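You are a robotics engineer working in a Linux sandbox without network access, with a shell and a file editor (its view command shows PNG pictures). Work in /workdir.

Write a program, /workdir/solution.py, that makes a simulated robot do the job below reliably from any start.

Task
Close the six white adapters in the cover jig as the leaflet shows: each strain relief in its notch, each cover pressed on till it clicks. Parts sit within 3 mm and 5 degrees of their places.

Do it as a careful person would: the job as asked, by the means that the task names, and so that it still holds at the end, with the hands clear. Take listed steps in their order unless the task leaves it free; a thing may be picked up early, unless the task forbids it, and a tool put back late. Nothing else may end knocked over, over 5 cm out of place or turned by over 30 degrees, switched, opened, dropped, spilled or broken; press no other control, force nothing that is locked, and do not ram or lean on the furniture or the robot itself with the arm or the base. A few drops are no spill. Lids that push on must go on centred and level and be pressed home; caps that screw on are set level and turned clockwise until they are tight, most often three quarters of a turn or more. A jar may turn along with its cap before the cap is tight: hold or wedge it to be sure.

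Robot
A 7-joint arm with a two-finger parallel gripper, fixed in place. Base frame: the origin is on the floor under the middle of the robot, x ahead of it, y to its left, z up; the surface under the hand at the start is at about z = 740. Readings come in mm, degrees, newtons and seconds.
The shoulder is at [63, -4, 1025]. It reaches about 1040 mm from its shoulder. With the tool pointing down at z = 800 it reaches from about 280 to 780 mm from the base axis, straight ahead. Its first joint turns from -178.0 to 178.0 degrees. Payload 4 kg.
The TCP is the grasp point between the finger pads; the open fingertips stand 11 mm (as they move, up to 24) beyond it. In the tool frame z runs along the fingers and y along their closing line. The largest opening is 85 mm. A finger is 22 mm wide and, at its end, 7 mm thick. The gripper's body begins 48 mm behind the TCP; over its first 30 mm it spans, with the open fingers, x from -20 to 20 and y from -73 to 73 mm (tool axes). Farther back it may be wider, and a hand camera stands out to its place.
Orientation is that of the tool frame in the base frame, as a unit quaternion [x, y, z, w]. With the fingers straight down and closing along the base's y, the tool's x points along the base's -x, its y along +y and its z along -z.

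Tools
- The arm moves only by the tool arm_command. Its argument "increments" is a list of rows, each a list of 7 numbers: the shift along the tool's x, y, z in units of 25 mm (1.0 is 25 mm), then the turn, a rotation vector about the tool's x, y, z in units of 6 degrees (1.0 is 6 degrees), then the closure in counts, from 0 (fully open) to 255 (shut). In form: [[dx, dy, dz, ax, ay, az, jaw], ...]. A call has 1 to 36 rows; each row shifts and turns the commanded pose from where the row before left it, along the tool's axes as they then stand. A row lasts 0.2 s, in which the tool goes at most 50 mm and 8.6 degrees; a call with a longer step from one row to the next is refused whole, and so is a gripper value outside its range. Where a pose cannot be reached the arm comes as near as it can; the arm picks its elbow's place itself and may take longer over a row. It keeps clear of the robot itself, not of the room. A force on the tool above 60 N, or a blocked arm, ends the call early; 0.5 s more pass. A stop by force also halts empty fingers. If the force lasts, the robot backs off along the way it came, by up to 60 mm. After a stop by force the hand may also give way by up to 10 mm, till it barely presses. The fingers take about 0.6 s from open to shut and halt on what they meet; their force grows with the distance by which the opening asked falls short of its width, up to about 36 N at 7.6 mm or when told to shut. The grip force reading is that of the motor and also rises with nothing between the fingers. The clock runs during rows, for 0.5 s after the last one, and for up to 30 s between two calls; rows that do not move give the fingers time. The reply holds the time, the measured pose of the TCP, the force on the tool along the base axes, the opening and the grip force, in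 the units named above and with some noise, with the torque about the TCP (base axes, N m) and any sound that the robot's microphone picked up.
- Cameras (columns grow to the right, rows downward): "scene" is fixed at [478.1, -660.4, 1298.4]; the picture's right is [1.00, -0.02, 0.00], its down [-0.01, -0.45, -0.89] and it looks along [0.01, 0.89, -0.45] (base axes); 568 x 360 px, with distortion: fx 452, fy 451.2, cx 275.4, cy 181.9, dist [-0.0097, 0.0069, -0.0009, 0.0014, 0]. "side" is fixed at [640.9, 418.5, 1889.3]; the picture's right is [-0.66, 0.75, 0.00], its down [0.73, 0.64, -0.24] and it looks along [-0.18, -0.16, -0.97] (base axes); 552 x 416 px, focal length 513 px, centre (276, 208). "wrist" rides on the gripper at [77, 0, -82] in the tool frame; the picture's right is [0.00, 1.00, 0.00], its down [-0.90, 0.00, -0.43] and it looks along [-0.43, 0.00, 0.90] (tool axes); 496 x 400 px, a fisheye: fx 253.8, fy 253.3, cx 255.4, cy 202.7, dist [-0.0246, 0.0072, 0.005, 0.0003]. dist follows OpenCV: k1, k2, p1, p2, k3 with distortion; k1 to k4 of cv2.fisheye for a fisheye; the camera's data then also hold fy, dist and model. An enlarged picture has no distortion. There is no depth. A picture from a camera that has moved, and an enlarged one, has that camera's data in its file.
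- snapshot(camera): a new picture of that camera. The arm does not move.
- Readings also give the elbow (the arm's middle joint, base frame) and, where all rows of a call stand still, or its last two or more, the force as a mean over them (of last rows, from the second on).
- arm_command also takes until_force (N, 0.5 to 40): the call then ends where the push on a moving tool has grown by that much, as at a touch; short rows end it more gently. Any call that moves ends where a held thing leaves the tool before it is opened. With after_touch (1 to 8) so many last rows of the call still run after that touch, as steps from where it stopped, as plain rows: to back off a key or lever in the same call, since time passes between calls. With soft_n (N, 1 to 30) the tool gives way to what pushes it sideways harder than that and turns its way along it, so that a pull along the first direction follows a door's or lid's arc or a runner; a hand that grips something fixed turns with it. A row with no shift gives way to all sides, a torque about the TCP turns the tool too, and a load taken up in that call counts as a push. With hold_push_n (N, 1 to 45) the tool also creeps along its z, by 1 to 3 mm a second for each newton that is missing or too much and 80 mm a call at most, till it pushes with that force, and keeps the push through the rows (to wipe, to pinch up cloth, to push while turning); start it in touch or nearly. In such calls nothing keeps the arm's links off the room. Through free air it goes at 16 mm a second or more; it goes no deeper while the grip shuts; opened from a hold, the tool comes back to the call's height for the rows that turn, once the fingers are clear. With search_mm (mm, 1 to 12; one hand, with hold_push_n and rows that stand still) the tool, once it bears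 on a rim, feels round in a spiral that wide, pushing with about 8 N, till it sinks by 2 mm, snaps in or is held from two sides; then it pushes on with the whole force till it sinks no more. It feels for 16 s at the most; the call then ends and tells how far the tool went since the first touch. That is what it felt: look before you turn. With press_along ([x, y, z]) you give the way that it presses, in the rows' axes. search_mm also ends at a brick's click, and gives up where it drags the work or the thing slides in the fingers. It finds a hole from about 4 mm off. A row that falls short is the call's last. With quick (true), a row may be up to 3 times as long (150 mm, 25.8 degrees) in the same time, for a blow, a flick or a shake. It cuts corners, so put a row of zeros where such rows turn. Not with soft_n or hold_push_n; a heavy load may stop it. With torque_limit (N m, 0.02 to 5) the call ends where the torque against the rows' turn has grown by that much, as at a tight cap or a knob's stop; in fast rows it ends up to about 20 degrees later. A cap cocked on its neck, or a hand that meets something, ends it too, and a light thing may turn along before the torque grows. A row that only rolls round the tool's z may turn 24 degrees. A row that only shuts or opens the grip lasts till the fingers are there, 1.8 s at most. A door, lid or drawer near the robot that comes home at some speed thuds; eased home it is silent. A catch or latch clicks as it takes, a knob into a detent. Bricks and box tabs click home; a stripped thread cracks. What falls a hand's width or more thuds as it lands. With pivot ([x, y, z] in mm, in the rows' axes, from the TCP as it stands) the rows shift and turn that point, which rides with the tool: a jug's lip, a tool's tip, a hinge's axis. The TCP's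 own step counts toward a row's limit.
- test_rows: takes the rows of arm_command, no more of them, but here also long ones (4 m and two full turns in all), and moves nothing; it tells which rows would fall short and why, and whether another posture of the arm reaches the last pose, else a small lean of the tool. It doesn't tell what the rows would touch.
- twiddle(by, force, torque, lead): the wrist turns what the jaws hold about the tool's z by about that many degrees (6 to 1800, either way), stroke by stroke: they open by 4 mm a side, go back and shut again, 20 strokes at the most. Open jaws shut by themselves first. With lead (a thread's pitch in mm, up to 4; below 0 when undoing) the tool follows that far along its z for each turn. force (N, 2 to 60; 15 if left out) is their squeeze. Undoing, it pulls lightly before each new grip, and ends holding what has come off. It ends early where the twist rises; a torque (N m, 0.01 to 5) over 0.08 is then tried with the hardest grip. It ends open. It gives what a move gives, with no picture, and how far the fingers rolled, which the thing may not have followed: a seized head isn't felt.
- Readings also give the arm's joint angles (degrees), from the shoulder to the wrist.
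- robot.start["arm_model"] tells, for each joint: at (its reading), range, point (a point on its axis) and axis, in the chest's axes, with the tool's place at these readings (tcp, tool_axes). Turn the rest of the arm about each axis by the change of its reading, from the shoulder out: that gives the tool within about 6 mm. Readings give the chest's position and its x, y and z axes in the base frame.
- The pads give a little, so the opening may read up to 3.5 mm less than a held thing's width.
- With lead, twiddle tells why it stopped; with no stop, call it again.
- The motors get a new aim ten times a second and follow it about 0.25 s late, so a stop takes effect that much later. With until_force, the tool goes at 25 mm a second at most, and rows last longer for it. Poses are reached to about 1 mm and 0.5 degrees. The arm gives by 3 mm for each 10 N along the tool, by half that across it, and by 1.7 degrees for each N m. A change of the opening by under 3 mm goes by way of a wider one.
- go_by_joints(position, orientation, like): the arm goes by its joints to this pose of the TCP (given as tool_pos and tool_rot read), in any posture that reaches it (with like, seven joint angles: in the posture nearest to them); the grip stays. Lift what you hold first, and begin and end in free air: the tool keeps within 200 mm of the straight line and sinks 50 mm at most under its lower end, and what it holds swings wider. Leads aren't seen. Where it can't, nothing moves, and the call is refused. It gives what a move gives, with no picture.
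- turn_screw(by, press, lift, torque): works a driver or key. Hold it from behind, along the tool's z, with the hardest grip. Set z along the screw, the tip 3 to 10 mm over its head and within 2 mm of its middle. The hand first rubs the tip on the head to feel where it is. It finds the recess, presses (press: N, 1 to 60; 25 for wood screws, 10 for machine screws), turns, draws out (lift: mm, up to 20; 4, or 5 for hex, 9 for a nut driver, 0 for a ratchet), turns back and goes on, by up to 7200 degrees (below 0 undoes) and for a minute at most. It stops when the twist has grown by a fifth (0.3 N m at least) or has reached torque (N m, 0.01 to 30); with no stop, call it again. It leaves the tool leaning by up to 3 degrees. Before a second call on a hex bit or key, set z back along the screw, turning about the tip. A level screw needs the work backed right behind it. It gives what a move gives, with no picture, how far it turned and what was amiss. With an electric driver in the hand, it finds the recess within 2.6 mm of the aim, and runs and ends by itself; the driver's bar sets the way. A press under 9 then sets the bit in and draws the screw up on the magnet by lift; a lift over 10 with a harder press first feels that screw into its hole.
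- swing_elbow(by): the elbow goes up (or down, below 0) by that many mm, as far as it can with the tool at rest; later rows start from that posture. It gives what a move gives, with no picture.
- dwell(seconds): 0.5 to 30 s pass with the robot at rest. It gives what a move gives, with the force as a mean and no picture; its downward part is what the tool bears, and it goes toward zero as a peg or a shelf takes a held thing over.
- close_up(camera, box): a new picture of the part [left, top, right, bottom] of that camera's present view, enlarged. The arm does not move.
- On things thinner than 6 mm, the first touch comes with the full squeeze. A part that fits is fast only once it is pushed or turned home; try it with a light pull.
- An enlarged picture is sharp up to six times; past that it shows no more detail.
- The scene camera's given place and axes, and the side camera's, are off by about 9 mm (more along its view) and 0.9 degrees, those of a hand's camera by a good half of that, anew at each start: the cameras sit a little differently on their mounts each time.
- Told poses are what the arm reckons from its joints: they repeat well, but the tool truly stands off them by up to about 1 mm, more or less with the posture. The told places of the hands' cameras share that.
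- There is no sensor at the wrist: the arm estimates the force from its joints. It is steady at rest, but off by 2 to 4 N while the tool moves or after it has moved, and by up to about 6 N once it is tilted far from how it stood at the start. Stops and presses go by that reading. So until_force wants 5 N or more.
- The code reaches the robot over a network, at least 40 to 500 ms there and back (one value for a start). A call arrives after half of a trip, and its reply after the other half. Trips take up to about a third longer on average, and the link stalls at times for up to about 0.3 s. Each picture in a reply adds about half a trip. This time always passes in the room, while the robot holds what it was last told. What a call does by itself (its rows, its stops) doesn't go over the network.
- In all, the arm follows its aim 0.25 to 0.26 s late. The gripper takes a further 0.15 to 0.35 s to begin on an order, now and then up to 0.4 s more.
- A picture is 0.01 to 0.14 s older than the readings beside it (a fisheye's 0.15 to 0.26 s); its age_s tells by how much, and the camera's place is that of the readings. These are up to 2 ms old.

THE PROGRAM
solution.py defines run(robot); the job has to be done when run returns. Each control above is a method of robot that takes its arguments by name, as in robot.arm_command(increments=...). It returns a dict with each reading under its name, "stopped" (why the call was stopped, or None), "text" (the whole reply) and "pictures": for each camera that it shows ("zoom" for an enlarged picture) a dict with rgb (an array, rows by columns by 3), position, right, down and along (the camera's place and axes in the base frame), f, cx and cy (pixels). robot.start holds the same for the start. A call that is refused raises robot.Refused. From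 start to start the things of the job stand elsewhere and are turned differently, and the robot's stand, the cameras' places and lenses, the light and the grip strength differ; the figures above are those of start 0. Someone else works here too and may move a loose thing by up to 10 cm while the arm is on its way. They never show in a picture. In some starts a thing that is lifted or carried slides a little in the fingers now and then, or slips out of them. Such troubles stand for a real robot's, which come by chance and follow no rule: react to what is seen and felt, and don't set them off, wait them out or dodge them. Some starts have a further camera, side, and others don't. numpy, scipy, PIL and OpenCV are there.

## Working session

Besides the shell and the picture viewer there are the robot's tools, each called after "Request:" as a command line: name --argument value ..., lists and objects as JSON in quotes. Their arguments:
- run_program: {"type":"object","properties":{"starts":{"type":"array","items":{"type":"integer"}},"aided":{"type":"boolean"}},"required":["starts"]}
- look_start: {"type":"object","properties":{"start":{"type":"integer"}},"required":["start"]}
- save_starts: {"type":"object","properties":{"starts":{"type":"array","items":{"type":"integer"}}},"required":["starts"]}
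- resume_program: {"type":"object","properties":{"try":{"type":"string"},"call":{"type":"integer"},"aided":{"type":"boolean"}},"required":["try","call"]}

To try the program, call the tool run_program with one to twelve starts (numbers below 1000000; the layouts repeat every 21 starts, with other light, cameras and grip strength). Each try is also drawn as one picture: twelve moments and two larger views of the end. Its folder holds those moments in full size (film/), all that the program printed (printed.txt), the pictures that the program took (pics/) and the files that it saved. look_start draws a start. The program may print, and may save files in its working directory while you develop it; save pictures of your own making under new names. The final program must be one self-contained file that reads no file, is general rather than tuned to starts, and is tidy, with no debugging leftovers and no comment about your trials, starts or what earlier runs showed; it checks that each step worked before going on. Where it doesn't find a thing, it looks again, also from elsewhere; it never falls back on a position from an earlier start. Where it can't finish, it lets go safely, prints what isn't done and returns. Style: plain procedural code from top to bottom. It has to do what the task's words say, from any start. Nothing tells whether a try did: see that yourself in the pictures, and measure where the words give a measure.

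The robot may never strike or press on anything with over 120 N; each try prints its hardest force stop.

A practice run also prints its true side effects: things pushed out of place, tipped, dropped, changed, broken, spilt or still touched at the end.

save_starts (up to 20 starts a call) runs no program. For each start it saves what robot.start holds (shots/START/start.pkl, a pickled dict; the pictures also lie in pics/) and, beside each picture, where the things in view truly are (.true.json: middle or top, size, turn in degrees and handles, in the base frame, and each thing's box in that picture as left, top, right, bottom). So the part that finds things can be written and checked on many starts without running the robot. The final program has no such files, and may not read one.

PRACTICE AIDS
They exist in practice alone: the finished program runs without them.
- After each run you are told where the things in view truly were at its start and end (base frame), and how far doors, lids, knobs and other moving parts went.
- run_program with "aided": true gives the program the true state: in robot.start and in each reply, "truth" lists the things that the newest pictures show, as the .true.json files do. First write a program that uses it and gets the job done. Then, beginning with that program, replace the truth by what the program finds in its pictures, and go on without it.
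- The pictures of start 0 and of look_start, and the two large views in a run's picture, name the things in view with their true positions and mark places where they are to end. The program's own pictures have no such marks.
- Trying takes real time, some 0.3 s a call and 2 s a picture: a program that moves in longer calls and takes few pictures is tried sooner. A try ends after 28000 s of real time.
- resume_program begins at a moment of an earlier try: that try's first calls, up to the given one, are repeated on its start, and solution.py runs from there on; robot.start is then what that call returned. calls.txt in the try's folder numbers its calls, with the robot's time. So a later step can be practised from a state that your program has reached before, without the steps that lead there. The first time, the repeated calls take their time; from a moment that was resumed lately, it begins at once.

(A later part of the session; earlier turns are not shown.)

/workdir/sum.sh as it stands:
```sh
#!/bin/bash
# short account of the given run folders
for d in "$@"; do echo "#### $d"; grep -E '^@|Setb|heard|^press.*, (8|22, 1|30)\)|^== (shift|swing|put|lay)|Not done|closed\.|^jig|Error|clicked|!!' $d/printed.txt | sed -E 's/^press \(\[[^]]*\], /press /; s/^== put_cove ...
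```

Request:
run_program --starts '[0,2,4,5,6,7,9,10,12,14,16,19]' --aided true

```text
start 0: the program ran to its end; ended at 631 s after 389 calls; force stops 0; side effects: none; picture: runs/028_start0/film.png
truly, at the start (base frame, mm): open white adapter middle [366.0, 500.0, 764.0], turned -45.0 degrees; open white adapter middle [426.0, 439.0, 764.0], turned -45.0 degrees; open white adapter middle [487.0, 378.0, 764.0], turned -45.0 degrees; open white adapter middle [548.0, 317.0, 764.0], turned -45.0 degrees; open white adapter middle [609.0, 257.0, 764.0], turned -45.0 degrees; open white adapter middle [670.0, 196.0, 764.0], turned -45.0 degrees; white strain relief middle [318.0, 437.0, 753.0], turned -57.0 degrees; white strain relief middle [383.0, 372.0, 753.0], turned -35.0 degrees; white strain relief middle [440.0, 314.0, 753.0], turned -53.0 degrees; white strain relief middle [505.0, 249.0, 753.0], turned -31.0 degrees; white strain relief middle [561.0, 193.0, 753.0], turned -55.0 degrees; white strain relief middle [626.0, 129.0, 753.0], turned -36.0 degrees; white adapter cover middle [188.0, 452.0, 749.0], turned 18.0 degrees; white adapter cover middle [225.0, 576.0, 749.0], turned 22.0 degrees; white adapter cover middle [406.0, 672.0, 749.0], turned 19.0 degrees; white adapter cover middle [898.0, 160.0, 749.0], turned 82.0 degrees
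truly, at the end (base frame, mm): open white adapter middle [366.0, 500.0, 764.0], turned -45.0 degrees; open white adapter middle [426.0, 439.0, 764.0], turned -45.0 degrees; open white adapter middle [487.0, 378.0, 764.0], turned -45.0 degrees; open white adapter middle [548.0, 317.0, 764.0], turned -45.0 degrees; open white adapter middle [607.0, 257.0, 764.0], turned -45.0 degrees; open white adapter middle [670.0, 196.0, 764.0], turned -45.0 degrees; white strain relief middle [337.0, 447.0, 765.0], turned -42.0 degrees; white strain relief middle [397.0, 386.0, 765.0], turned -45.0 degrees; white strain relief middle [458.0, 325.0, 765.0], turned -43.0 degrees; white strain relief middle [519.0, 265.0, 765.0], turned -44.0 degrees; white strain relief middle [566.0, 187.0, 757.0], turned -47.0 degrees; white strain relief middle [640.0, 143.0, 765.0], turned -45.0 degrees; white adapter cover middle [366.0, 500.0, 776.0], turned -45.0 degrees; white adapter cover middle [426.0, 439.0, 776.0], turned -45.0 degrees; white adapter cover middle [487.0, 378.0, 776.0], turned -44.0 degrees; white adapter cover middle [898.0, 160.0, 749.0], turned 82.0 degrees

start 2: the program ran to its end; ended at 703 s after 413 calls; force stops 0; side effects: none; picture: runs/028_start2/film.png
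truly, at the start (base frame, mm): open white adapter middle [295.0, 641.0, 764.0], turned -45.0 degrees; open white adapter middle [356.0, 581.0, 764.0], turned -45.0 degrees; open white adapter middle [416.0, 520.0, 764.0], turned -45.0 degrees; open white adapter middle [477.0, 459.0, 764.0], turned -45.0 degrees; open white adapter middle [538.0, 398.0, 764.0], turned -45.0 degrees; open white adapter middle [599.0, 337.0, 764.0], turned -45.0 degrees; white strain relief middle [247.0, 578.0, 753.0], turned -57.0 degrees; white strain relief middle [312.0, 513.0, 753.0], turned -35.0 degrees; white strain relief middle [369.0, 456.0, 753.0], turned -53.0 degrees; white strain relief middle [434.0, 391.0, 753.0], turned -31.0 degrees; white strain relief middle [491.0, 334.0, 753.0], turned -55.0 degrees; white strain relief middle [555.0, 270.0, 753.0], turned -36.0 degrees; white adapter cover middle [127.0, 660.0, 749.0], turned -1.0 degrees; white adapter cover middle [229.0, 875.0, 749.0], turned -113.0 degrees; white adapter cover middle [353.0, 831.0, 749.0], turned -64.0 degrees; white adapter cover middle [767.0, 430.0, 749.0], turned 147.0 degrees
truly, at the end (base frame, mm): open white adapter middle [295.0, 640.0, 764.0], turned -45.0 degrees; open white adapter middle [356.0, 580.0, 764.0], turned -45.0 degrees; open white adapter middle [417.0, 519.0, 764.0], turned -45.0 degrees; open white adapter middle [477.0, 460.0, 764.0], turned -45.0 degrees; open white adapter middle [538.0, 398.0, 764.0], turned -45.0 degrees; open white adapter middle [599.0, 337.0, 764.0], turned -45.0 degrees; white strain relief middle [266.0, 588.0, 765.0], turned -42.0 degrees; white strain relief middle [326.0, 527.0, 765.0], turned -45.0 degrees; white strain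 relief middle [387.0, 466.0, 765.0], turned -42.0 degrees; white strain relief middle [448.0, 407.0, 765.0], turned -44.0 degrees; white strain relief middle [509.0, 345.0, 766.0], turned -42.0 degrees; white strain relief middle [570.0, 285.0, 765.0], turned -44.0 degrees; white adapter cover middle [295.0, 640.0, 776.0], turned -45.0 degrees; white adapter cover middle [417.0, 519.0, 776.0], turned -45.0 degrees; white adapter cover middle [356.0, 580.0, 776.0], turned -45.0 degrees; white adapter cover middle [477.0, 460.0, 776.0], turned -45.0 degrees

start 4: the program ran to its end; ended at 604 s after 383 calls; force stops 0; side effects: none; picture: runs/028_start4/film.png
truly, at the start (base frame, mm): open white adapter middle [260.0, 535.0, 764.0], turned -45.0 degrees; open white adapter middle [320.0, 474.0, 764.0], turned -45.0 degrees; open white adapter middle [381.0, 414.0, 764.0], turned -45.0 degrees; open white adapter middle [442.0, 353.0, 764.0], turned -45.0 degrees; open white adapter middle [503.0, 292.0, 764.0], turned -45.0 degrees; open white adapter middle [564.0, 231.0, 764.0], turned -45.0 degrees; white strain relief middle [212.0, 472.0, 753.0], turned -57.0 degrees; white strain relief middle [276.0, 407.0, 753.0], turned -35.0 degrees; white strain relief middle [334.0, 350.0, 753.0], turned -53.0 degrees; white strain relief middle [399.0, 285.0, 753.0], turned -31.0 degrees; white strain relief middle [455.0, 228.0, 753.0], turned -55.0 degrees; white strain relief middle [520.0, 164.0, 753.0], turned -36.0 degrees; white adapter cover middle [13.0, 554.0, 749.0], turned 146.0 degrees; white adapter cover middle [123.0, 642.0, 749.0], turned 20.0 degrees; white adapter cover middle [276.0, 769.0, 749.0], turned -87.0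 degrees; white adapter cover middle [689.0, 113.0, 749.0], turned 122.0 degrees
truly, at the end (base frame, mm): open white adapter middle [260.0, 535.0, 764.0], turned -45.0 degrees; open white adapter middle [321.0, 475.0, 764.0], turned -45.0 degrees; open white adapter middle [381.0, 414.0, 764.0], turned -45.0 degrees; open white adapter middle [443.0, 353.0, 764.0], turned -45.0 degrees; open white adapter middle [503.0, 292.0, 764.0], turned -45.0 degrees; open white adapter middle [564.0, 231.0, 764.0], turned -44.0 degrees; white strain relief middle [230.0, 482.0, 765.0], turned -43.0 degrees; white strain relief middle [291.0, 422.0, 765.0], turned -45.0 degrees; white strain relief middle [352.0, 362.0, 765.0], turned -43.0 degrees; white strain relief middle [413.0, 300.0, 765.0], turned -47.0 degrees; white strain relief middle [473.0, 240.0, 765.0], turned -43.0 degrees; white strain relief middle [534.0, 178.0, 765.0], turned -46.0 degrees; white adapter cover middle [260.0, 535.0, 776.0], turned -45.0 degrees; white adapter cover middle [321.0, 475.0, 776.0], turned -45.0 degrees; white adapter cover middle [381.0, 414.0, 776.0], turned -45.0 degrees; white adapter cover middle [503.0, 292.0, 776.0], turned -45.0 degrees

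start 5: the program ran to its end; ended at 658 s after 382 calls; force stops 0; side effects: none; picture: runs/028_start5/film.png
truly, at the start (base frame, mm): open white adapter middle [260.0, 606.0, 764.0], turned -45.0 degrees; open white adapter middle [320.0, 545.0, 764.0], turned -45.0 degrees; open white adapter middle [381.0, 484.0, 764.0], turned -45.0 degrees; open white adapter middle [442.0, 424.0, 764.0], turned -45.0 degrees; open white adapter middle [503.0, 363.0, 764.0], turned -45.0 degrees; open white adapter middle [564.0, 302.0, 764.0], turned -45.0 degrees; white strain relief middle [212.0, 543.0, 753.0], turned -57.0 degrees; white strain relief middle [276.0, 478.0, 753.0], turned -35.0 degrees; white strain relief middle [334.0, 420.0, 753.0], turned -53.0 degrees; white strain relief middle [399.0, 355.0, 753.0], turned -31.0 degrees; white strain relief middle [455.0, 299.0, 753.0], turned -55.0 degrees; white strain relief middle [520.0, 235.0, 753.0], turned -36.0 degrees; white adapter cover middle [20.0, 597.0, 749.0], turned -11.0 degrees; white adapter cover middle [159.0, 693.0, 749.0], turned 39.0 degrees; white adapter cover middle [302.0, 802.0, 749.0], turned -80.0 degrees; white adapter cover middle [755.0, 223.0, 749.0], turned 83.0 degrees
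truly, at the end (base frame, mm): open white adapter middle [260.0, 606.0, 764.0], turned -44.0 degrees; open white adapter middle [320.0, 545.0, 764.0], turned -45.0 degrees; open white adapter middle [381.0, 484.0, 764.0], turned -45.0 degrees; open white adapter middle [442.0, 423.0, 764.0], turned -45.0 degrees; open white adapter middle [503.0, 363.0, 764.0], turned -45.0 degrees; open white adapter middle [563.0, 303.0, 764.0], turned -45.0 degrees; white strain relief middle [231.0, 553.0, 766.0], turned -42.0 degrees; white strain relief middle [291.0, 493.0, 765.0], turned -45.0 degrees; white strain relief middle [352.0, 431.0, 765.0], turned -44.0 degrees; white strain relief middle [413.0, 371.0, 765.0], turned -44.0 degrees; white strain relief middle [473.0, 310.0, 765.0], turned -42.0 degrees; white strain relief middle [534.0, 250.0, 765.0], turned -45.0 degrees; white adapter cover middle [260.0, 606.0, 776.0], turned -44.0 degrees; white adapter cover middle [320.0, 545.0, 776.0], turned -45.0 degrees; white adapter cover middle [381.0, 484.0, 776.0], turned -45.0 degrees; white adapter cover middle [442.0, 423.0, 776.0], turned -45.0 degrees

start 6: the program ran to its end; ended at 650 s after 406 calls; force stops 0; side effects: none; picture: runs/028_start6/film.png
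truly, at the start (base frame, mm): open white adapter middle [330.0, 465.0, 764.0], turned -45.0 degrees; open white adapter middle [391.0, 404.0, 764.0], turned -45.0 degrees; open white adapter middle [452.0, 343.0, 764.0], turned -45.0 degrees; open white adapter middle [513.0, 282.0, 764.0], turned -45.0 degrees; open white adapter middle [573.0, 221.0, 764.0], turned -45.0 degrees; open white adapter middle [634.0, 161.0, 764.0], turned -45.0 degrees; white strain relief middle [282.0, 401.0, 753.0], turned -57.0 degrees; white strain relief middle [347.0, 336.0, 753.0], turned -35.0 degrees; white strain relief middle [405.0, 279.0, 753.0], turned -53.0 degrees; white strain relief middle [470.0, 214.0, 753.0], turned -31.0 degrees; white strain relief middle [526.0, 158.0, 753.0], turned -55.0 degrees; white strain relief middle [590.0, 93.0, 753.0], turned -36.0 degrees; white adapter cover middle [171.0, 550.0, 749.0], turned 16.0 degrees; white adapter cover middle [331.0, 605.0, 749.0], turned 160.0 degrees; white adapter cover middle [199.0, 694.0, 749.0], turned -169.0 degrees; white adapter cover middle [913.0, 118.0, 749.0], turned 27.0 degrees
truly, at the end (base frame, mm): open white adapter middle [330.0, 464.0, 764.0], turned -45.0 degrees; open white adapter middle [391.0, 403.0, 764.0], turned -46.0 degrees; open white adapter middle [452.0, 342.0, 764.0], turned -44.0 degrees; open white adapter middle [513.0, 282.0, 764.0], turned -45.0 degrees; open white adapter middle [574.0, 221.0, 764.0], turned -45.0 degrees; open white adapter middle [634.0, 160.0, 764.0], turned -44.0 degrees; white strain relief middle [301.0, 412.0, 766.0], turned -42.0 degrees; white strain relief middle [361.0, 351.0, 765.0], turned -44.0 degrees; white strain relief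 middle [423.0, 290.0, 765.0], turned -43.0 degrees; white strain relief middle [484.0, 230.0, 765.0], turned -45.0 degrees; white strain relief middle [544.0, 169.0, 765.0], turned -43.0 degrees; white strain relief middle [605.0, 107.0, 765.0], turned -45.0 degrees; white adapter cover middle [330.0, 464.0, 776.0], turned -45.0 degrees; white adapter cover middle [452.0, 342.0, 776.0], turned -44.0 degrees; white adapter cover middle [391.0, 403.0, 776.0], turned -46.0 degrees; white adapter cover middle [513.0, 282.0, 776.0], turned -45.0 degrees

start 7: the program ran to its end; ended at 109 s after 69 calls; force stops 0; side effects: none; picture: runs/028_start7/film.png
truly, at the start (base frame, mm): open white adapter middle [330.0, 465.0, 764.0], turned -45.0 degrees; open white adapter middle [391.0, 404.0, 764.0], turned -45.0 degrees; open white adapter middle [452.0, 343.0, 764.0], turned -45.0 degrees; open white adapter middle [513.0, 282.0, 764.0], turned -45.0 degrees; open white adapter middle [573.0, 221.0, 764.0], turned -45.0 degrees; open white adapter middle [634.0, 161.0, 764.0], turned -45.0 degrees; white strain relief middle [282.0, 401.0, 753.0], turned -57.0 degrees; white strain relief middle [347.0, 336.0, 753.0], turned -35.0 degrees; white strain relief middle [405.0, 279.0, 753.0], turned -53.0 degrees; white strain relief middle [470.0, 214.0, 753.0], turned -31.0 degrees; white strain relief middle [526.0, 158.0, 753.0], turned -55.0 degrees; white strain relief middle [590.0, 93.0, 753.0], turned -36.0 degrees; white adapter cover middle [113.0, 500.0, 749.0], turned -84.0 degrees; white adapter cover middle [215.0, 569.0, 749.0], turned 37.0 degrees; white adapter cover middle [310.0, 647.0, 749.0], turned -40.0 degrees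; white adapter cover middle [822.0, 224.0, 749.0], turned -172.0 degrees
truly, at the end (base frame, mm): open white adapter middle [330.0, 465.0, 764.0], turned -45.0 degrees; open white adapter middle [391.0, 404.0, 764.0], turned -45.0 degrees; open white adapter middle [452.0, 343.0, 764.0], turned -45.0 degrees; open white adapter middle [513.0, 282.0, 764.0], turned -45.0 degrees; open white adapter middle [573.0, 221.0, 764.0], turned -45.0 degrees; open white adapter middle [634.0, 161.0, 764.0], turned -45.0 degrees; white strain relief middle [282.0, 401.0, 753.0], turned -57.0 degrees; white strain relief middle [347.0, 336.0, 753.0], turned -35.0 degrees; white strain relief middle [405.0, 279.0, 753.0], turned -53.0 degrees; white strain relief middle [470.0, 214.0, 753.0], turned -31.0 degrees; white strain relief middle [526.0, 158.0, 753.0], turned -55.0 degrees; white strain relief middle [590.0, 93.0, 753.0], turned -36.0 degrees; white adapter cover middle [113.0, 500.0, 749.0], turned -84.0 degrees; white adapter cover middle [215.0, 569.0, 749.0], turned 37.0 degrees; white adapter cover middle [310.0, 647.0, 749.0], turned -40.0 degrees; white adapter cover middle [822.0, 224.0, 749.0], turned -172.0 degrees

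start 9: the program ran to its end; ended at 1259 s after 733 calls; force stops 0; side effects: none; picture: runs/028_start9/film.png
truly, at the start (base frame, mm): open white adapter middle [295.0, 500.0, 764.0], turned -45.0 degrees; open white adapter middle [356.0, 439.0, 764.0], turned -45.0 degrees; open white adapter middle [416.0, 378.0, 764.0], turned -45.0 degrees; open white adapter middle [477.0, 317.0, 764.0], turned -45.0 degrees; open white adapter middle [538.0, 257.0, 764.0], turned -45.0 degrees; open white adapter middle [599.0, 196.0, 764.0], turned -45.0 degrees; white strain relief middle [247.0, 437.0, 753.0], turned -57.0 degrees; white strain relief middle [312.0, 372.0, 753.0], turned -35.0 degrees; white strain relief middle [369.0, 314.0, 753.0], turned -53.0 degrees; white strain relief middle [434.0, 249.0, 753.0], turned -31.0 degrees; white strain relief middle [491.0, 193.0, 753.0], turned -55.0 degrees; white strain relief middle [555.0, 129.0, 753.0], turned -36.0 degrees; white adapter cover middle [66.0, 493.0, 749.0], turned -81.0 degrees; white adapter cover middle [169.0, 620.0, 749.0], turned 58.0 degrees; white adapter cover middle [278.0, 676.0, 749.0], turned -37.0 degrees; white adapter cover middle [873.0, 212.0, 749.0], turned 11.0 degrees
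truly, at the end (base frame, mm): open white adapter middle [294.0, 500.0, 764.0], turned -45.0 degrees; open white adapter middle [355.0, 438.0, 764.0], turned -46.0 degrees; open white adapter middle [417.0, 378.0, 764.0], turned -45.0 degrees; open white adapter middle [477.0, 318.0, 764.0], turned -45.0 degrees; open white adapter middle [538.0, 258.0, 764.0], turned -45.0 degrees; open white adapter middle [598.0, 195.0, 764.0], turned -46.0 degrees; white strain relief middle [250.0, 435.0, 759.0], turned -48.0 degrees; white strain relief middle [310.0, 374.0, 758.0], turned -41.0 degrees; white strain relief middle [387.0, 326.0, 765.0], turned -44.0 degrees; white strain relief middle [447.0, 266.0, 765.0], turned -45.0 degrees; white strain relief middle [509.0, 205.0, 765.0], turned -43.0 degrees; white strain relief middle [556.0, 130.0, 758.0], turned -48.0 degrees; white adapter cover middle [417.0, 378.0, 776.0], turned -45.0 degrees; white adapter cover middle [477.0, 318.0, 776.0], turned -46.0 degrees; white adapter cover middle [538.0, 258.0, 776.0], turned -45.0 degrees; white adapter cover middle [873.0, 212.0, 749.0], turned 11.0 degrees

start 10: the program ran to its end; ended at 765 s after 415 calls; force stops 0; side effects: none; picture: runs/028_start10/film.png
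truly, at the start (base frame, mm): open white adapter middle [366.0, 571.0, 764.0], turned -45.0 degrees; open white adapter middle [426.0, 510.0, 764.0], turned -45.0 degrees; open white adapter middle [487.0, 449.0, 764.0], turned -45.0 degrees; open white adapter middle [548.0, 388.0, 764.0], turned -45.0 degrees; open white adapter middle [609.0, 327.0, 764.0], turned -45.0 degrees; open white adapter middle [670.0, 267.0, 764.0], turned -45.0 degrees; white strain relief middle [318.0, 507.0, 753.0], turned -57.0 degrees; white strain relief middle [383.0, 442.0, 753.0], turned -35.0 degrees; white strain relief middle [440.0, 385.0, 753.0], turned -53.0 degrees; white strain relief middle [505.0, 320.0, 753.0], turned -31.0 degrees; white strain relief middle [561.0, 264.0, 753.0], turned -55.0 degrees; white strain relief middle [626.0, 199.0, 753.0], turned -36.0 degrees; white adapter cover middle [186.0, 541.0, 749.0], turned -134.0 degrees; white adapter cover middle [262.0, 670.0, 749.0], turned -129.0 degrees; white adapter cover middle [356.0, 786.0, 749.0], turned -20.0 degrees; white adapter cover middle [911.0, 289.0, 749.0], turned 24.0 degrees
truly, at the end (base frame, mm): open white adapter middle [366.0, 571.0, 764.0], turned -45.0 degrees; open white adapter middle [426.0, 510.0, 764.0], turned -45.0 degrees; open white adapter middle [487.0, 450.0, 764.0], turned -45.0 degrees; open white adapter middle [548.0, 388.0, 764.0], turned -45.0 degrees; open white adapter middle [609.0, 328.0, 764.0], turned -45.0 degrees; open white adapter middle [670.0, 267.0, 764.0], turned -45.0 degrees; white strain relief middle [337.0, 519.0, 765.0], turned -43.0 degrees; white strain relief middle [397.0, 458.0, 765.0], turned -45.0 degrees; white strain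 relief middle [457.0, 397.0, 765.0], turned -44.0 degrees; white strain relief middle [518.0, 336.0, 765.0], turned -45.0 degrees; white strain relief middle [580.0, 275.0, 765.0], turned -43.0 degrees; white strain relief middle [640.0, 214.0, 765.0], turned -45.0 degrees; white adapter cover middle [366.0, 571.0, 776.0], turned -45.0 degrees; white adapter cover middle [426.0, 510.0, 776.0], turned -45.0 degrees; white adapter cover middle [487.0, 450.0, 776.0], turned -45.0 degrees; white adapter cover middle [548.0, 388.0, 776.0], turned -45.0 degrees

start 12: the program ran to its end; ended at 1305 s after 779 calls; force stops 0; side effects: none; picture: runs/028_start12/film.png
truly, at the start (base frame, mm): open white adapter middle [366.0, 571.0, 764.0], turned -45.0 degrees; open white adapter middle [426.0, 510.0, 764.0], turned -45.0 degrees; open white adapter middle [487.0, 449.0, 764.0], turned -45.0 degrees; open white adapter middle [548.0, 388.0, 764.0], turned -45.0 degrees; open white adapter middle [609.0, 327.0, 764.0], turned -45.0 degrees; open white adapter middle [670.0, 267.0, 764.0], turned -45.0 degrees; white strain relief middle [318.0, 507.0, 753.0], turned -57.0 degrees; white strain relief middle [383.0, 442.0, 753.0], turned -35.0 degrees; white strain relief middle [440.0, 385.0, 753.0], turned -53.0 degrees; white strain relief middle [505.0, 320.0, 753.0], turned -31.0 degrees; white strain relief middle [561.0, 264.0, 753.0], turned -55.0 degrees; white strain relief middle [626.0, 199.0, 753.0], turned -36.0 degrees; white adapter cover middle [125.0, 545.0, 749.0], turned -171.0 degrees; white adapter cover middle [264.0, 672.0, 749.0], turned -176.0 degrees; white adapter cover middle [450.0, 752.0, 749.0], turned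 85.0 degrees; white adapter cover middle [862.0, 333.0, 749.0], turned 129.0 degrees
truly, at the end (base frame, mm): open white adapter middle [354.0, 556.0, 769.0], turned -45.0 degrees; open white adapter middle [426.0, 509.0, 764.0], turned -44.0 degrees; open white adapter middle [475.0, 432.0, 769.0], turned -45.0 degrees; open white adapter middle [549.0, 389.0, 764.0], turned -45.0 degrees; open white adapter middle [597.0, 313.0, 769.0], turned -43.0 degrees; open white adapter middle [670.0, 267.0, 764.0], turned -45.0 degrees; white strain relief middle [324.0, 504.0, 768.0], turned -44.0 degrees; white strain relief middle [397.0, 457.0, 765.0], turned -45.0 degrees; white strain relief middle [446.0, 380.0, 768.0], turned -46.0 degrees; white strain relief middle [518.0, 331.0, 769.0], turned -44.0 degrees; white strain relief middle [569.0, 260.0, 767.0], turned -43.0 degrees; white strain relief middle [639.0, 210.0, 771.0], turned -43.0 degrees; white adapter cover middle [426.0, 509.0, 776.0], turned -45.0 degrees; white adapter cover middle [264.0, 672.0, 749.0], turned -176.0 degrees; white adapter cover middle [450.0, 752.0, 749.0], turned 85.0 degrees; white adapter cover middle [862.0, 333.0, 749.0], turned 129.0 degrees

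start 14: the program ran to its end; ended at 1581 s after 1180 calls; force stops 0; side effects: none; picture: runs/028_start14/film.png
truly, at the start (base frame, mm): open white adapter middle [366.0, 571.0, 764.0], turned -45.0 degrees; open white adapter middle [426.0, 510.0, 764.0], turned -45.0 degrees; open white adapter middle [487.0, 449.0, 764.0], turned -45.0 degrees; open white adapter middle [548.0, 388.0, 764.0], turned -45.0 degrees; open white adapter middle [609.0, 327.0, 764.0], turned -45.0 degrees; open white adapter middle [670.0, 267.0, 764.0], turned -45.0 degrees; white strain relief middle [318.0, 507.0, 753.0], turned -57.0 degrees; white strain relief middle [383.0, 442.0, 753.0], turned -35.0 degrees; white strain relief middle [440.0, 385.0, 753.0], turned -53.0 degrees; white strain relief middle [505.0, 320.0, 753.0], turned -31.0 degrees; white strain relief middle [561.0, 264.0, 753.0], turned -55.0 degrees; white strain relief middle [626.0, 199.0, 753.0], turned -36.0 degrees; white adapter cover middle [198.0, 515.0, 749.0], turned -51.0 degrees; white adapter cover middle [156.0, 728.0, 749.0], turned -60.0 degrees; white adapter cover middle [348.0, 795.0, 749.0], turned 37.0 degrees; white adapter cover middle [848.0, 325.0, 749.0], turned -124.0 degrees
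truly, at the end (base frame, mm): open white adapter middle [366.0, 572.0, 764.0], turned -45.0 degrees; open white adapter middle [426.0, 510.0, 764.0], turned -45.0 degrees; open white adapter middle [487.0, 450.0, 764.0], turned -45.0 degrees; open white adapter middle [553.0, 374.0, 770.0], turned -60.0 degrees; open white adapter middle [608.0, 326.0, 764.0], turned -45.0 degrees; open white adapter middle [717.0, 197.0, 761.0], turned 132.0 degrees; white strain relief middle [336.0, 520.0, 765.0], turned -42.0 degrees; white strain relief middle [396.0, 458.0, 765.0], turned -45.0 degrees; white strain relief middle [458.0, 397.0, 765.0], turned -44.0 degrees; white strain relief middle [512.0, 329.0, 776.0], turned -54.0 degrees; white strain relief middle [579.0, 274.0, 766.0], turned -46.0 degrees; white strain relief middle [663.0, 171.0, 758.0], turned -57.0 degrees; white adapter cover middle [366.0, 572.0, 776.0], turned -45.0 degrees; white adapter cover middle [426.0, 510.0, 776.0], turned -46.0 degrees; white adapter cover middle [487.0, 450.0, 776.0], turned -45.0 degrees; white adapter cover middle [791.0, 282.0, 749.0], turned -172.0 degrees

start 16: the program ran to its end; ended at 780 s after 510 calls; force stops 0; side effects: none; picture: runs/028_start16/film.png
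truly, at the start (base frame, mm): open white adapter middle [366.0, 500.0, 764.0], turned -45.0 degrees; open white adapter middle [426.0, 439.0, 764.0], turned -45.0 degrees; open white adapter middle [487.0, 378.0, 764.0], turned -45.0 degrees; open white adapter middle [548.0, 317.0, 764.0], turned -45.0 degrees; open white adapter middle [609.0, 257.0, 764.0], turned -45.0 degrees; open white adapter middle [670.0, 196.0, 764.0], turned -45.0 degrees; white strain relief middle [318.0, 437.0, 753.0], turned -57.0 degrees; white strain relief middle [383.0, 372.0, 753.0], turned -35.0 degrees; white strain relief middle [440.0, 314.0, 753.0], turned -53.0 degrees; white strain relief middle [505.0, 249.0, 753.0], turned -31.0 degrees; white strain relief middle [561.0, 193.0, 753.0], turned -55.0 degrees; white strain relief middle [626.0, 129.0, 753.0], turned -36.0 degrees; white adapter cover middle [155.0, 468.0, 749.0], turned 116.0 degrees; white adapter cover middle [225.0, 605.0, 749.0], turned 16.0 degrees; white adapter cover middle [292.0, 744.0, 749.0], turned -106.0 degrees; white adapter cover middle [800.0, 123.0, 749.0], turned -51.0 degrees
truly, at the end (base frame, mm): open white adapter middle [366.0, 501.0, 764.0], turned -45.0 degrees; open white adapter middle [427.0, 439.0, 764.0], turned -45.0 degrees; open white adapter middle [487.0, 379.0, 764.0], turned -45.0 degrees; open white adapter middle [548.0, 318.0, 764.0], turned -45.0 degrees; open white adapter middle [608.0, 256.0, 764.0], turned -46.0 degrees; open white adapter middle [670.0, 196.0, 764.0], turned -45.0 degrees; white strain relief middle [337.0, 449.0, 765.0], turned -41.0 degrees; white strain relief middle [397.0, 387.0, 765.0], turned -46.0 degrees; white strain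 relief middle [457.0, 326.0, 765.0], turned -43.0 degrees; white strain relief middle [518.0, 265.0, 765.0], turned -46.0 degrees; white strain relief middle [566.0, 190.0, 758.0], turned -53.0 degrees; white strain relief middle [641.0, 144.0, 765.0], turned -46.0 degrees; white adapter cover middle [366.0, 501.0, 776.0], turned -45.0 degrees; white adapter cover middle [427.0, 439.0, 776.0], turned -45.0 degrees; white adapter cover middle [487.0, 379.0, 776.0], turned -45.0 degrees; white adapter cover middle [548.0, 318.0, 776.0], turned -45.0 degrees

start 19: the program ran to its end; ended at 1487 s after 1083 calls; force stops 0; side effects: none; picture: runs/028_start19/film.png
truly, at the start (base frame, mm): open white adapter middle [330.0, 606.0, 764.0], turned -45.0 degrees; open white adapter middle [391.0, 545.0, 764.0], turned -45.0 degrees; open white adapter middle [452.0, 484.0, 764.0], turned -45.0 degrees; open white adapter middle [513.0, 424.0, 764.0], turned -45.0 degrees; open white adapter middle [573.0, 363.0, 764.0], turned -45.0 degrees; open white adapter middle [634.0, 302.0, 764.0], turned -45.0 degrees; white strain relief middle [282.0, 543.0, 753.0], turned -57.0 degrees; white strain relief middle [347.0, 478.0, 753.0], turned -35.0 degrees; white strain relief middle [405.0, 420.0, 753.0], turned -53.0 degrees; white strain relief middle [470.0, 355.0, 753.0], turned -31.0 degrees; white strain relief middle [526.0, 299.0, 753.0], turned -55.0 degrees; white strain relief middle [590.0, 235.0, 753.0], turned -36.0 degrees; white adapter cover middle [94.0, 631.0, 749.0], turned -168.0 degrees; white adapter cover middle [222.0, 693.0, 749.0], turned 28.0 degrees; white adapter cover middle [396.0, 784.0, 749.0], turned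 -137.0 degrees; white adapter cover middle [832.0, 225.0, 749.0], turned 73.0 degrees
truly, at the end (base frame, mm): open white adapter middle [330.0, 607.0, 764.0], turned -46.0 degrees; open white adapter middle [391.0, 545.0, 764.0], turned -45.0 degrees; open white adapter middle [452.0, 484.0, 764.0], turned -45.0 degrees; open white adapter middle [513.0, 423.0, 764.0], turned -45.0 degrees; open white adapter middle [574.0, 364.0, 764.0], turned -45.0 degrees; open white adapter middle [634.0, 302.0, 764.0], turned -45.0 degrees; white strain relief middle [299.0, 552.0, 772.0], turned -47.0 degrees; white strain relief middle [361.0, 493.0, 765.0], turned -45.0 degrees; white strain relief middle [422.0, 431.0, 765.0], turned -44.0 degrees; white strain relief middle [483.0, 371.0, 765.0], turned -45.0 degrees; white strain relief middle [542.0, 309.0, 772.0], turned -48.0 degrees; white strain relief middle [605.0, 249.0, 765.0], turned -45.0 degrees; white adapter cover middle [391.0, 545.0, 776.0], turned -45.0 degrees; white adapter cover middle [452.0, 484.0, 776.0], turned -45.0 degrees; white adapter cover middle [396.0, 784.0, 749.0], turned -137.0 degrees; white adapter cover middle [832.0, 225.0, 749.0], turned 73.0 degrees
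```

```bash
cd /workdir; for s in 0 2 4 5 6 7 10; do W=130 ./sum.sh runs/028_start$s | grep -v "heard: snap\|^== put\|^jig"; done
```

```text
#### runs/028_start0
@ 0 gauge [-0.2 -0.3  0.5 -0.4 -0.2  0.1] view 17 [-58.5 -15.6  16.5] yaw -1 tilt 0
@ 1 gauge [-0.1 -0.4  0.8  0.1  0.  -0.2] view 22 [-58.3 -16.2  16.5] yaw -0 tilt 0
@ 2 gauge [-0.  -0.7  0.4  1.3  0.9  0.3] view 27 [-58.4 -16.8  16.4] yaw 1 tilt 1
@ 3 gauge [ 0.5 -0.5  0.4  0.4  0.4  1. ] view 32 [-57.7 -16.   16.5] yaw -0 tilt 0
@ 4 caught view 36 [-57.7 -16.5  18.3] yaw -0 tilt 1
== lay t=206.1 call 120
Setback: a strain relief caught on its way into the notch
@ 5 gauge [-0.2 -0.1  0.9  0.2  0.5  0.3] view 40 [-58.5 -15.8  16.7] yaw -0 tilt 1
@ 4 gauge [-0.1 -0.7  0.6  1.7 -3.8  2.4] view 45 [-58.5 -16.8  17.3] yaw 2 tilt 5
@ 4 wire 1
@ 4 caught view 47 [-58.5 -16.8  17.3] yaw 2 tilt 4
== lay t=296.4 call 173
@ 4 caught view 50 [-57.9 -16.2  21.6] yaw 1 tilt 10
== lay t=330.6 call 191
Setback: a strain relief caught on its way into the notch
@ 4 caught view 53 [-57.4 -16.4  21.4] yaw 1 tilt 14
== lay t=366.1 call 210
Setback: a strain relief caught on its way into the notch
press 8) -> 0.0649
press 8) -> 0.0272
== shift_cover ([147.73 307.73 9.9 63.76 0 0], [-16.33 0 6.36 0 8 0], [80 340 11 60 0 0]) t=455.2 call 273
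press 8) -> -0.625
press 8) -> -0.619
press 8) -> -0.624
@ 0 cover [ 0.4  0.   0.7  2.3 -0.2 -1.8] view 114 [-57.5 -16.2  16.8] yaw 3 tilt 2
@ 1 cover [ 0.2 -0.1  0.8  0.3  1.1  7.7] view 116 [-58.4 -16.   16.4] yaw -0 tilt 4
@ 2 cover [-0.1 -0.1  1.2  1.4  0.5 -4.8] view 118 [-58.5 -16.   16.5] yaw 2 tilt 5
@ 3 cover [0.2 0.3 0.7 0.7 1.6 0.4] view 120 [-57.8 -15.3  16.4] yaw 1 tilt 1
@ 5 cover [0.2 0.1 0.5 0.1 0.8 2.2] view 122 [-58.2 -15.5  16.5] yaw -0 tilt 1
Not done: adapter 5 has neither its strain relief nor its cover fitted.
5 of 6 adapters are closed.
#### runs/028_start2
@ 0 gauge [ 1.2 -0.4  1.1  2.6  0.3  0.3] view 17 [-58.1 -16.3  17.4] yaw 3 tilt 1
@ 1 gauge [ 0.2 -0.2  0.9  0.2 -0.1  0.7] view 22 [-58.  -15.2  17.3] yaw -0 tilt 0
@ 2 gauge [-0.2 -0.6  0.5  1.6  0.7 -1. ] view 27 [-58.3 -16.8  17.3] yaw 2 tilt 2
@ 3 gauge [ 0.7 -0.2  0.2  0.5  2.1  1.1] view 32 [-57.5 -16.5  17.2] yaw -0 tilt 2
@ 4 gauge [ 0.1 -0.5  0.3  2.4 -0.4 -0.6] view 37 [-58.2 -16.3  17.4] yaw 3 tilt 2
@ 5 gauge [ 0.1 -0.5  0.2  0.6  0.9 -1.5] view 42 [-58.1 -16.6  17.3] yaw 1 tilt 2
press 8) -> -0.0873
== shift_cover ([172.45 307.5 9.89 -18.52 -0 -0], [-22.08 0 6.74 0 48 0], [-40 340 11 340 0 0]) t=308.5 call 181
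press 8) -> -0.459
== swing_cover ([115.92 427.07 10.18 -68.17 0 -0], [175.85 409.01 19.56 11.83 48 0 162.86 403.81 19.56 11.83 48 0 151.31 395.03]) 
== swing_cover ([68.77 419.35 10.51 -90.46 -0 -0], [117.22 381.47 21.81 4.54 33 0 103.22 381.58 21.81 4.54 33 0 89.21 377.84]) t=4
== shift_cover ([14.78 427.16 10.31 -114.76 0 -0], [17.62 -0 7.3 180 16 0], [-60 360 11 260 0 0]) t=433.7 call 250
press 8) -> 0.0865
press 8) -> -1.05
press 8) -> -0.198
== shift_cover ([178.71 -268.64 10.12 -167.74 0 -0], [19.47 -0 7.9 180 28 0], [20 -340 11 200 0 0]) t=595.0 call 351
press 8) -> -0.481
@ 0 cover [ 0.6  0.3  0.2  3.1 -0.2 -0.8] view 133 [-57.2 -15.8  17.4] yaw 3 tilt 1
@ 1 cover [-0.   0.5  0.8 -0.4  1.   1.9] view 135 [-58.7 -15.1  17.4] yaw -0 tilt 2
@ 2 cover [-0.   0.6  0.4  2.3  0.2 -4.1] view 137 [-58.9 -15.2  17.3] yaw 2 tilt 4
@ 3 cover [-0.1  0.7  0.5  0.8  1.7  3.5] view 139 [-58.2 -14.8  17.2] yaw 0 tilt 3
@ 4 cover [ 0.8  0.6  0.6  2.6  0.1 -4.9] view 141 [-58.  -15.3  18.3] yaw 3 tilt 4
@ 5 cover [ 0.4  0.5  0.   0.9  1.3 -1.4] view 143 [-57.4 -15.2  16.7] yaw 1 tilt 1
6 of 6 adapters are closed.
#### runs/028_start4
@ 0 gauge [ 0.5  0.4  0.4 -0.9  0.8  0.3] view 17 [-58.2 -16.7  16. ] yaw -1 tilt 0
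@ 1 gauge [0.1 0.2 0.4 0.4 0.  1. ] view 22 [-58.7 -16.9  15.9] yaw 0 tilt 0
@ 2 gauge [ 0.5  1.1  0.1  1.6  0.3 -0.6] view 27 [-58.3 -15.6  15.4] yaw 2 tilt 1
@ 3 gauge [0.3 0.2 1.1 0.5 0.3 1. ] view 32 [-58.3 -16.1  16.2] yaw 0 tilt 0
@ 4 gauge [0.6 0.4 0.4 0.1 0.4 1.5] view 37 [-58.3 -16.5  15.9] yaw 0 tilt 0
@ 5 gauge [ 0.2  0.1  0.7 -0.7  1.2  0.8] view 42 [-58.4 -16.4  16.1] yaw -1 tilt 1
press 8) -> -0.255
press 8) -> -1
== swing_cover ([169.37 368.6 11.74 -41.65 0 -0], [172.13 431.74 23.3 65.85 28 0 162.83 421.28 23.3 65.85 28 0 154.16 415.98]) t=3
== shift_cover ([150.91 338.73 11.65 -21.13 0 -0], [-2.62 0 7.3 0 16 0], [80 340 11 340 0 0]) t=352.4 call 219
press 8) -> 0.236
press 8) -> -0.111
press 8) -> -0.367
== shift_cover ([183.47 -260.25 10.17 108.56 -0 0], [-12.38 0 7.3 180 16 0], [100 -340 11 100 0 0]) t=507.4 call 321
press 8) -> -0.347
@ 0 cover [ 0.1 -0.8  0.6  1.9  0.  -3.2] view 124 [-59.1 -17.6  16. ] yaw 2 tilt 5
@ 1 cover [0.2 0.1 0.4 0.6 1.2 6. ] view 126 [-58.6 -17.   15.9] yaw 0 tilt 3
@ 2 cover [ 1.1 -0.1  0.8  2.1  0.2 -1.2] view 128 [-57.6 -17.5  16.2] yaw 3 tilt 2
@ 3 cover [ 0.1 -0.2  0.2 -1.4  1.9  0.8] view 130 [-58.4 -17.4  16. ] yaw -2 tilt 2
@ 4 cover [ 0.5 -0.3  0.4  2.7  0.9  0.7] view 132 [-58.5 -16.9  16. ] yaw 2 tilt 1
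@ 5 cover [-0.1 -0.7  0.5 -0.9  0.5  3.2] view 134 [-59.1 -17.1  16.1] yaw -1 tilt 2
6 of 6 adapters are closed.
#### runs/028_start5
@ 0 gauge [ 0.  -0.7  0.7  2.6 -0.3 -1.6] view 17 [-56.7 -16.9  16.3] yaw 3 tilt 2
@ 1 gauge [ 0.3 -0.3  0.7 -0.2  0.4  0.8] view 22 [-56.7 -15.8  15.4] yaw -0 tilt 0
@ 2 gauge [-0.1 -0.6  0.8 -0.   0.   0.3] view 27 [-57.6 -17.1  15.2] yaw -0 tilt 0
@ 3 gauge [ 0.8 -0.2  0.5  0.5  0.6  1.3] view 32 [-56.6 -16.7  15.2] yaw -0 tilt 1
@ 4 gauge [0.2 0.4 0.9 2.3 1.2 0.1] view 37 [-57.4 -16.5  15.2] yaw 2 tilt 1
@ 5 gauge [ 0.1  0.   1.  -0.   0.2 -0.3] view 42 [-57.6 -17.   15.4] yaw -0 tilt 0
press 8) -> -0.0864
press 8) -> 0.105
== swing_cover ([165.77 321.63 10.27 -34.85 -0 0], [162.24 383.51 21.58 57.65 33 0 154.24 372.02 21.58 57.65 33 0 146.27 365.73]) 
== shift_cover ([148.75 287.49 9.8 -15.22 -0 0], [-18.57 0 7.72 0 22 0], [0 340 11 340 0 0]) t=380.9 call 219
press 8) -> 0.271
press 8) -> -0.367
press 8) -> -0.516
== shift_cover ([74.65 -406.92 10.6 128.12 0 0], [15 0 5.02 0 -0 0], [60 -400 11 120 0 0]) t=545.6 call 320
press 8) -> -0.0375
@ 0 cover [ 0.3  0.3  1.2  2.5 -0.4 -3.1] view 123 [-56.7 -15.8  16.3] yaw 3 tilt 3
@ 1 cover [ 0.2  0.5  1.  -0.2  0.5  4.1] view 125 [-56.9 -15.3  15.1] yaw -0 tilt 3
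@ 2 cover [-0.   0.3  0.9  1.   0.4 -1.5] view 127 [-57.5 -16.2  15.2] yaw 1 tilt 2
@ 3 cover [0.6 0.1 0.7 0.9 2.3 5.7] view 129 [-56.7 -16.4  15.3] yaw 1 tilt 2
@ 4 cover [ 0.   0.3  0.3  2.4  0.9 -0.2] view 131 [-57.5 -16.5  15.1] yaw 3 tilt 1
@ 5 cover [0.5 0.7 0.8 0.4 0.9 9.4] view 133 [-56.8 -16.1  15.1] yaw -0 tilt 8
6 of 6 adapters are closed.
#### runs/028_start6
@ 0 gauge [-0.  -0.3  0.8 -0.6 -0.  -0.3] view 17 [-58.6 -15.6  16. ] yaw -1 tilt 0
@ 1 gauge [1.2 0.3 0.5 1.6 0.2 0.3] view 22 [-58.4 -15.8  16.2] yaw 1 tilt 0
@ 2 gauge [-0.  -1.1  0.3 -0.2  0.6 -0.1] view 27 [-57.7 -16.6  16.1] yaw 0 tilt 1
@ 3 gauge [ 1.  -0.5  0.4  0.3  0.7  0.7] view 32 [-57.1 -16.3  16. ] yaw 0 tilt 1
@ 4 gauge [ 0.2 -0.7  0.9  1.   1.2 -1. ] view 37 [-57.8 -16.3  16.2] yaw 1 tilt 2
@ 5 gauge [-0.  -1.4  0.5 -0.6  0.5  1.5] view 42 [-58.4 -17.1  16.2] yaw -1 tilt 1
press 8) -> -0.546
press 8) -> 0.082
== shift_cover ([95.44 312.51 9.87 -154.77 0 -0], [0 0 5.02 180 -0 0], [120 320 11 240 0 0]) t=334.2 call 208
press 8) -> -0.615
== shift_cover ([-170.26 -399.34 10.32 127 0 -0], [0 0 5.02 180 -0 0], [-180 -400 11 160 0 0]) t=410.8 call 258
press 8) -> -0.245
press 8) -> -0.223
== swing_cover ([163.31 -443.73 9.5 71.97 0 0], [221.97 -420.96 18.88 -0.53 48 0 208.66 -416.63 18.88 -0.53 48 0 192.67 -406.67]) 
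== shift_cover ([109.38 -435.14 9.68 90.33 0 0], [5.19 -0 7.86 180 33 0], [40 -360 11 100 0 0]) t=550.4 call 344
press 8) -> -0.545
@ 0 cover [ 0.5  0.4  1.1  3.5  0.2 -1.9] view 135 [-57.5 -16.2  17. ] yaw 3 tilt 2
@ 1 cover [ 0.5  0.2  0.6  2.1  0.5 -0.1] view 137 [-57.2 -15.9  16.1] yaw 2 tilt 0
@ 2 cover [ 0.1  0.1  0.7  1.4  1.  -3.1] view 139 [-57.8 -15.7  16.1] yaw 2 tilt 3
@ 3 cover [ 0.5  0.   0.5 -0.4  1.7  1.9] view 141 [-57.5 -15.8  16.2] yaw -0 tilt 2
@ 4 cover [ 0.2 -0.   0.5  2.   1.1 -2.8] view 143 [-57.8 -15.7  16.1] yaw 2 tilt 3
@ 5 cover [ 0.4 -0.1  0.7 -0.9  1.5  8. ] view 145 [-58.3 -15.9  16.2] yaw -1 tilt 6
6 of 6 adapters are closed.
#### runs/028_start7
Setback: the hand camera could not be calibrated
Setback: the hand camera could not be calibrated
Setback: the hand camera could not be calibrated
Not done: adapter 1 has neither its strain relief nor its cover fitted.
Not done: adapter 2 has neither its strain relief nor its cover fitted.
Not done: adapter 3 has neither its strain relief nor its cover fitted.
Not done: adapter 4 has neither its strain relief nor its cover fitted.
Not done: adapter 5 has neither its strain relief nor its cover fitted.
Not done: adapter 6 has neither its strain relief nor its cover fitted.
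0 of 6 adapters are closed.
#### runs/028_start10
@ 0 gauge [ 0.5 -0.1  0.7  1.6  1.  -0.2] view 17 [-59.1 -16.3  17. ] yaw 2 tilt 2
@ 1 gauge [-0.2  0.5  0.   0.3  0.1  1.1] view 22 [-59.2 -15.   16.9] yaw 0 tilt 0
@ 2 gauge [-0.1  0.5  0.7  1.7  1.3 -0.1] view 27 [-59.3 -15.5  17.1] yaw 2 tilt 2
@ 3 gauge [-0.   0.5  0.3 -0.1  0.6  1.5] view 32 [-58.9 -15.3  16.8] yaw 0 tilt 1
@ 4 gauge [0.6 0.2 0.1 0.2 0.3 1.6] view 37 [-58.9 -15.7  16.8] yaw 0 tilt 0
@ 5 gauge [ 0.2  0.3  0.6 -0.2  0.4  0.4] view 42 [-58.2 -15.1  16.9] yaw 0 tilt 0
press 8) -> -0.415
press 8) -> -0.0948
== shift_cover ([142.1 374.43 11.53 24.72 0 0], [-4.47 0 7.9 0 28 0], [0 360 11 20 0 0]) t=382.4 call 206
press 8) -> -0.554
press 8) -> -0.905
== shift_cover ([-11.66 -400.05 11.26 -29.81 0 -0], [-1.33 0 6.36 0 8 0], [-40 -380 11 340 0 0]) t=512.9 call 281
press 8) -> -0.62
== swing_cover ([181.41 -371.3 10.52 68.6 -0 -0], [241.21 -352.8 19.9 -11.4 48 -0 228.18 -347.69 19.9 -11.4 48 -0 216.56 -339]) t=
== swing_cover ([133.65 -362.31 10.78 89.71 -0 0], [182.29 -325.03 21.64 -5.29 38 0 168.29 -324.96 21.64 -5.29 38 0 154.33 -321.04
== shift_cover ([80.9 -369.78 10.62 113.81 -0 0], [3.57 -0 7.72 180 22 0], [-20 -340 11 100 0 0]) t=652.5 call 353
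press 8) -> -0.83
@ 0 cover [ 0.7  0.4  0.2  2.1  1.2 -0.8] view 135 [-58.  -16.1  17. ] yaw 2 tilt 2
@ 1 cover [-0.1  0.2  0.1  0.4  0.6  2.9] view 137 [-58.6 -15.9  16.9] yaw 0 tilt 2
@ 2 cover [-0.1  0.4  0.2  1.7  0.4 -9.1] view 139 [-59.5 -15.9  16.9] yaw 1 tilt 9
@ 3 cover [-0.1 -0.   0.1  0.4  1.3  3.9] view 141 [-59.1 -15.7  16.7] yaw 0 tilt 2
@ 4 cover [0.8 0.2 0.6 2.  0.5 1. ] view 143 [-58.2 -16.4  16.9] yaw 2 tilt 0
@ 5 cover [-0.2  0.2  0.3  0.   1.   4.6] view 145 [-59.3 -15.6  16.9] yaw 0 tilt 4
6 of 6 adapters are closed.
```

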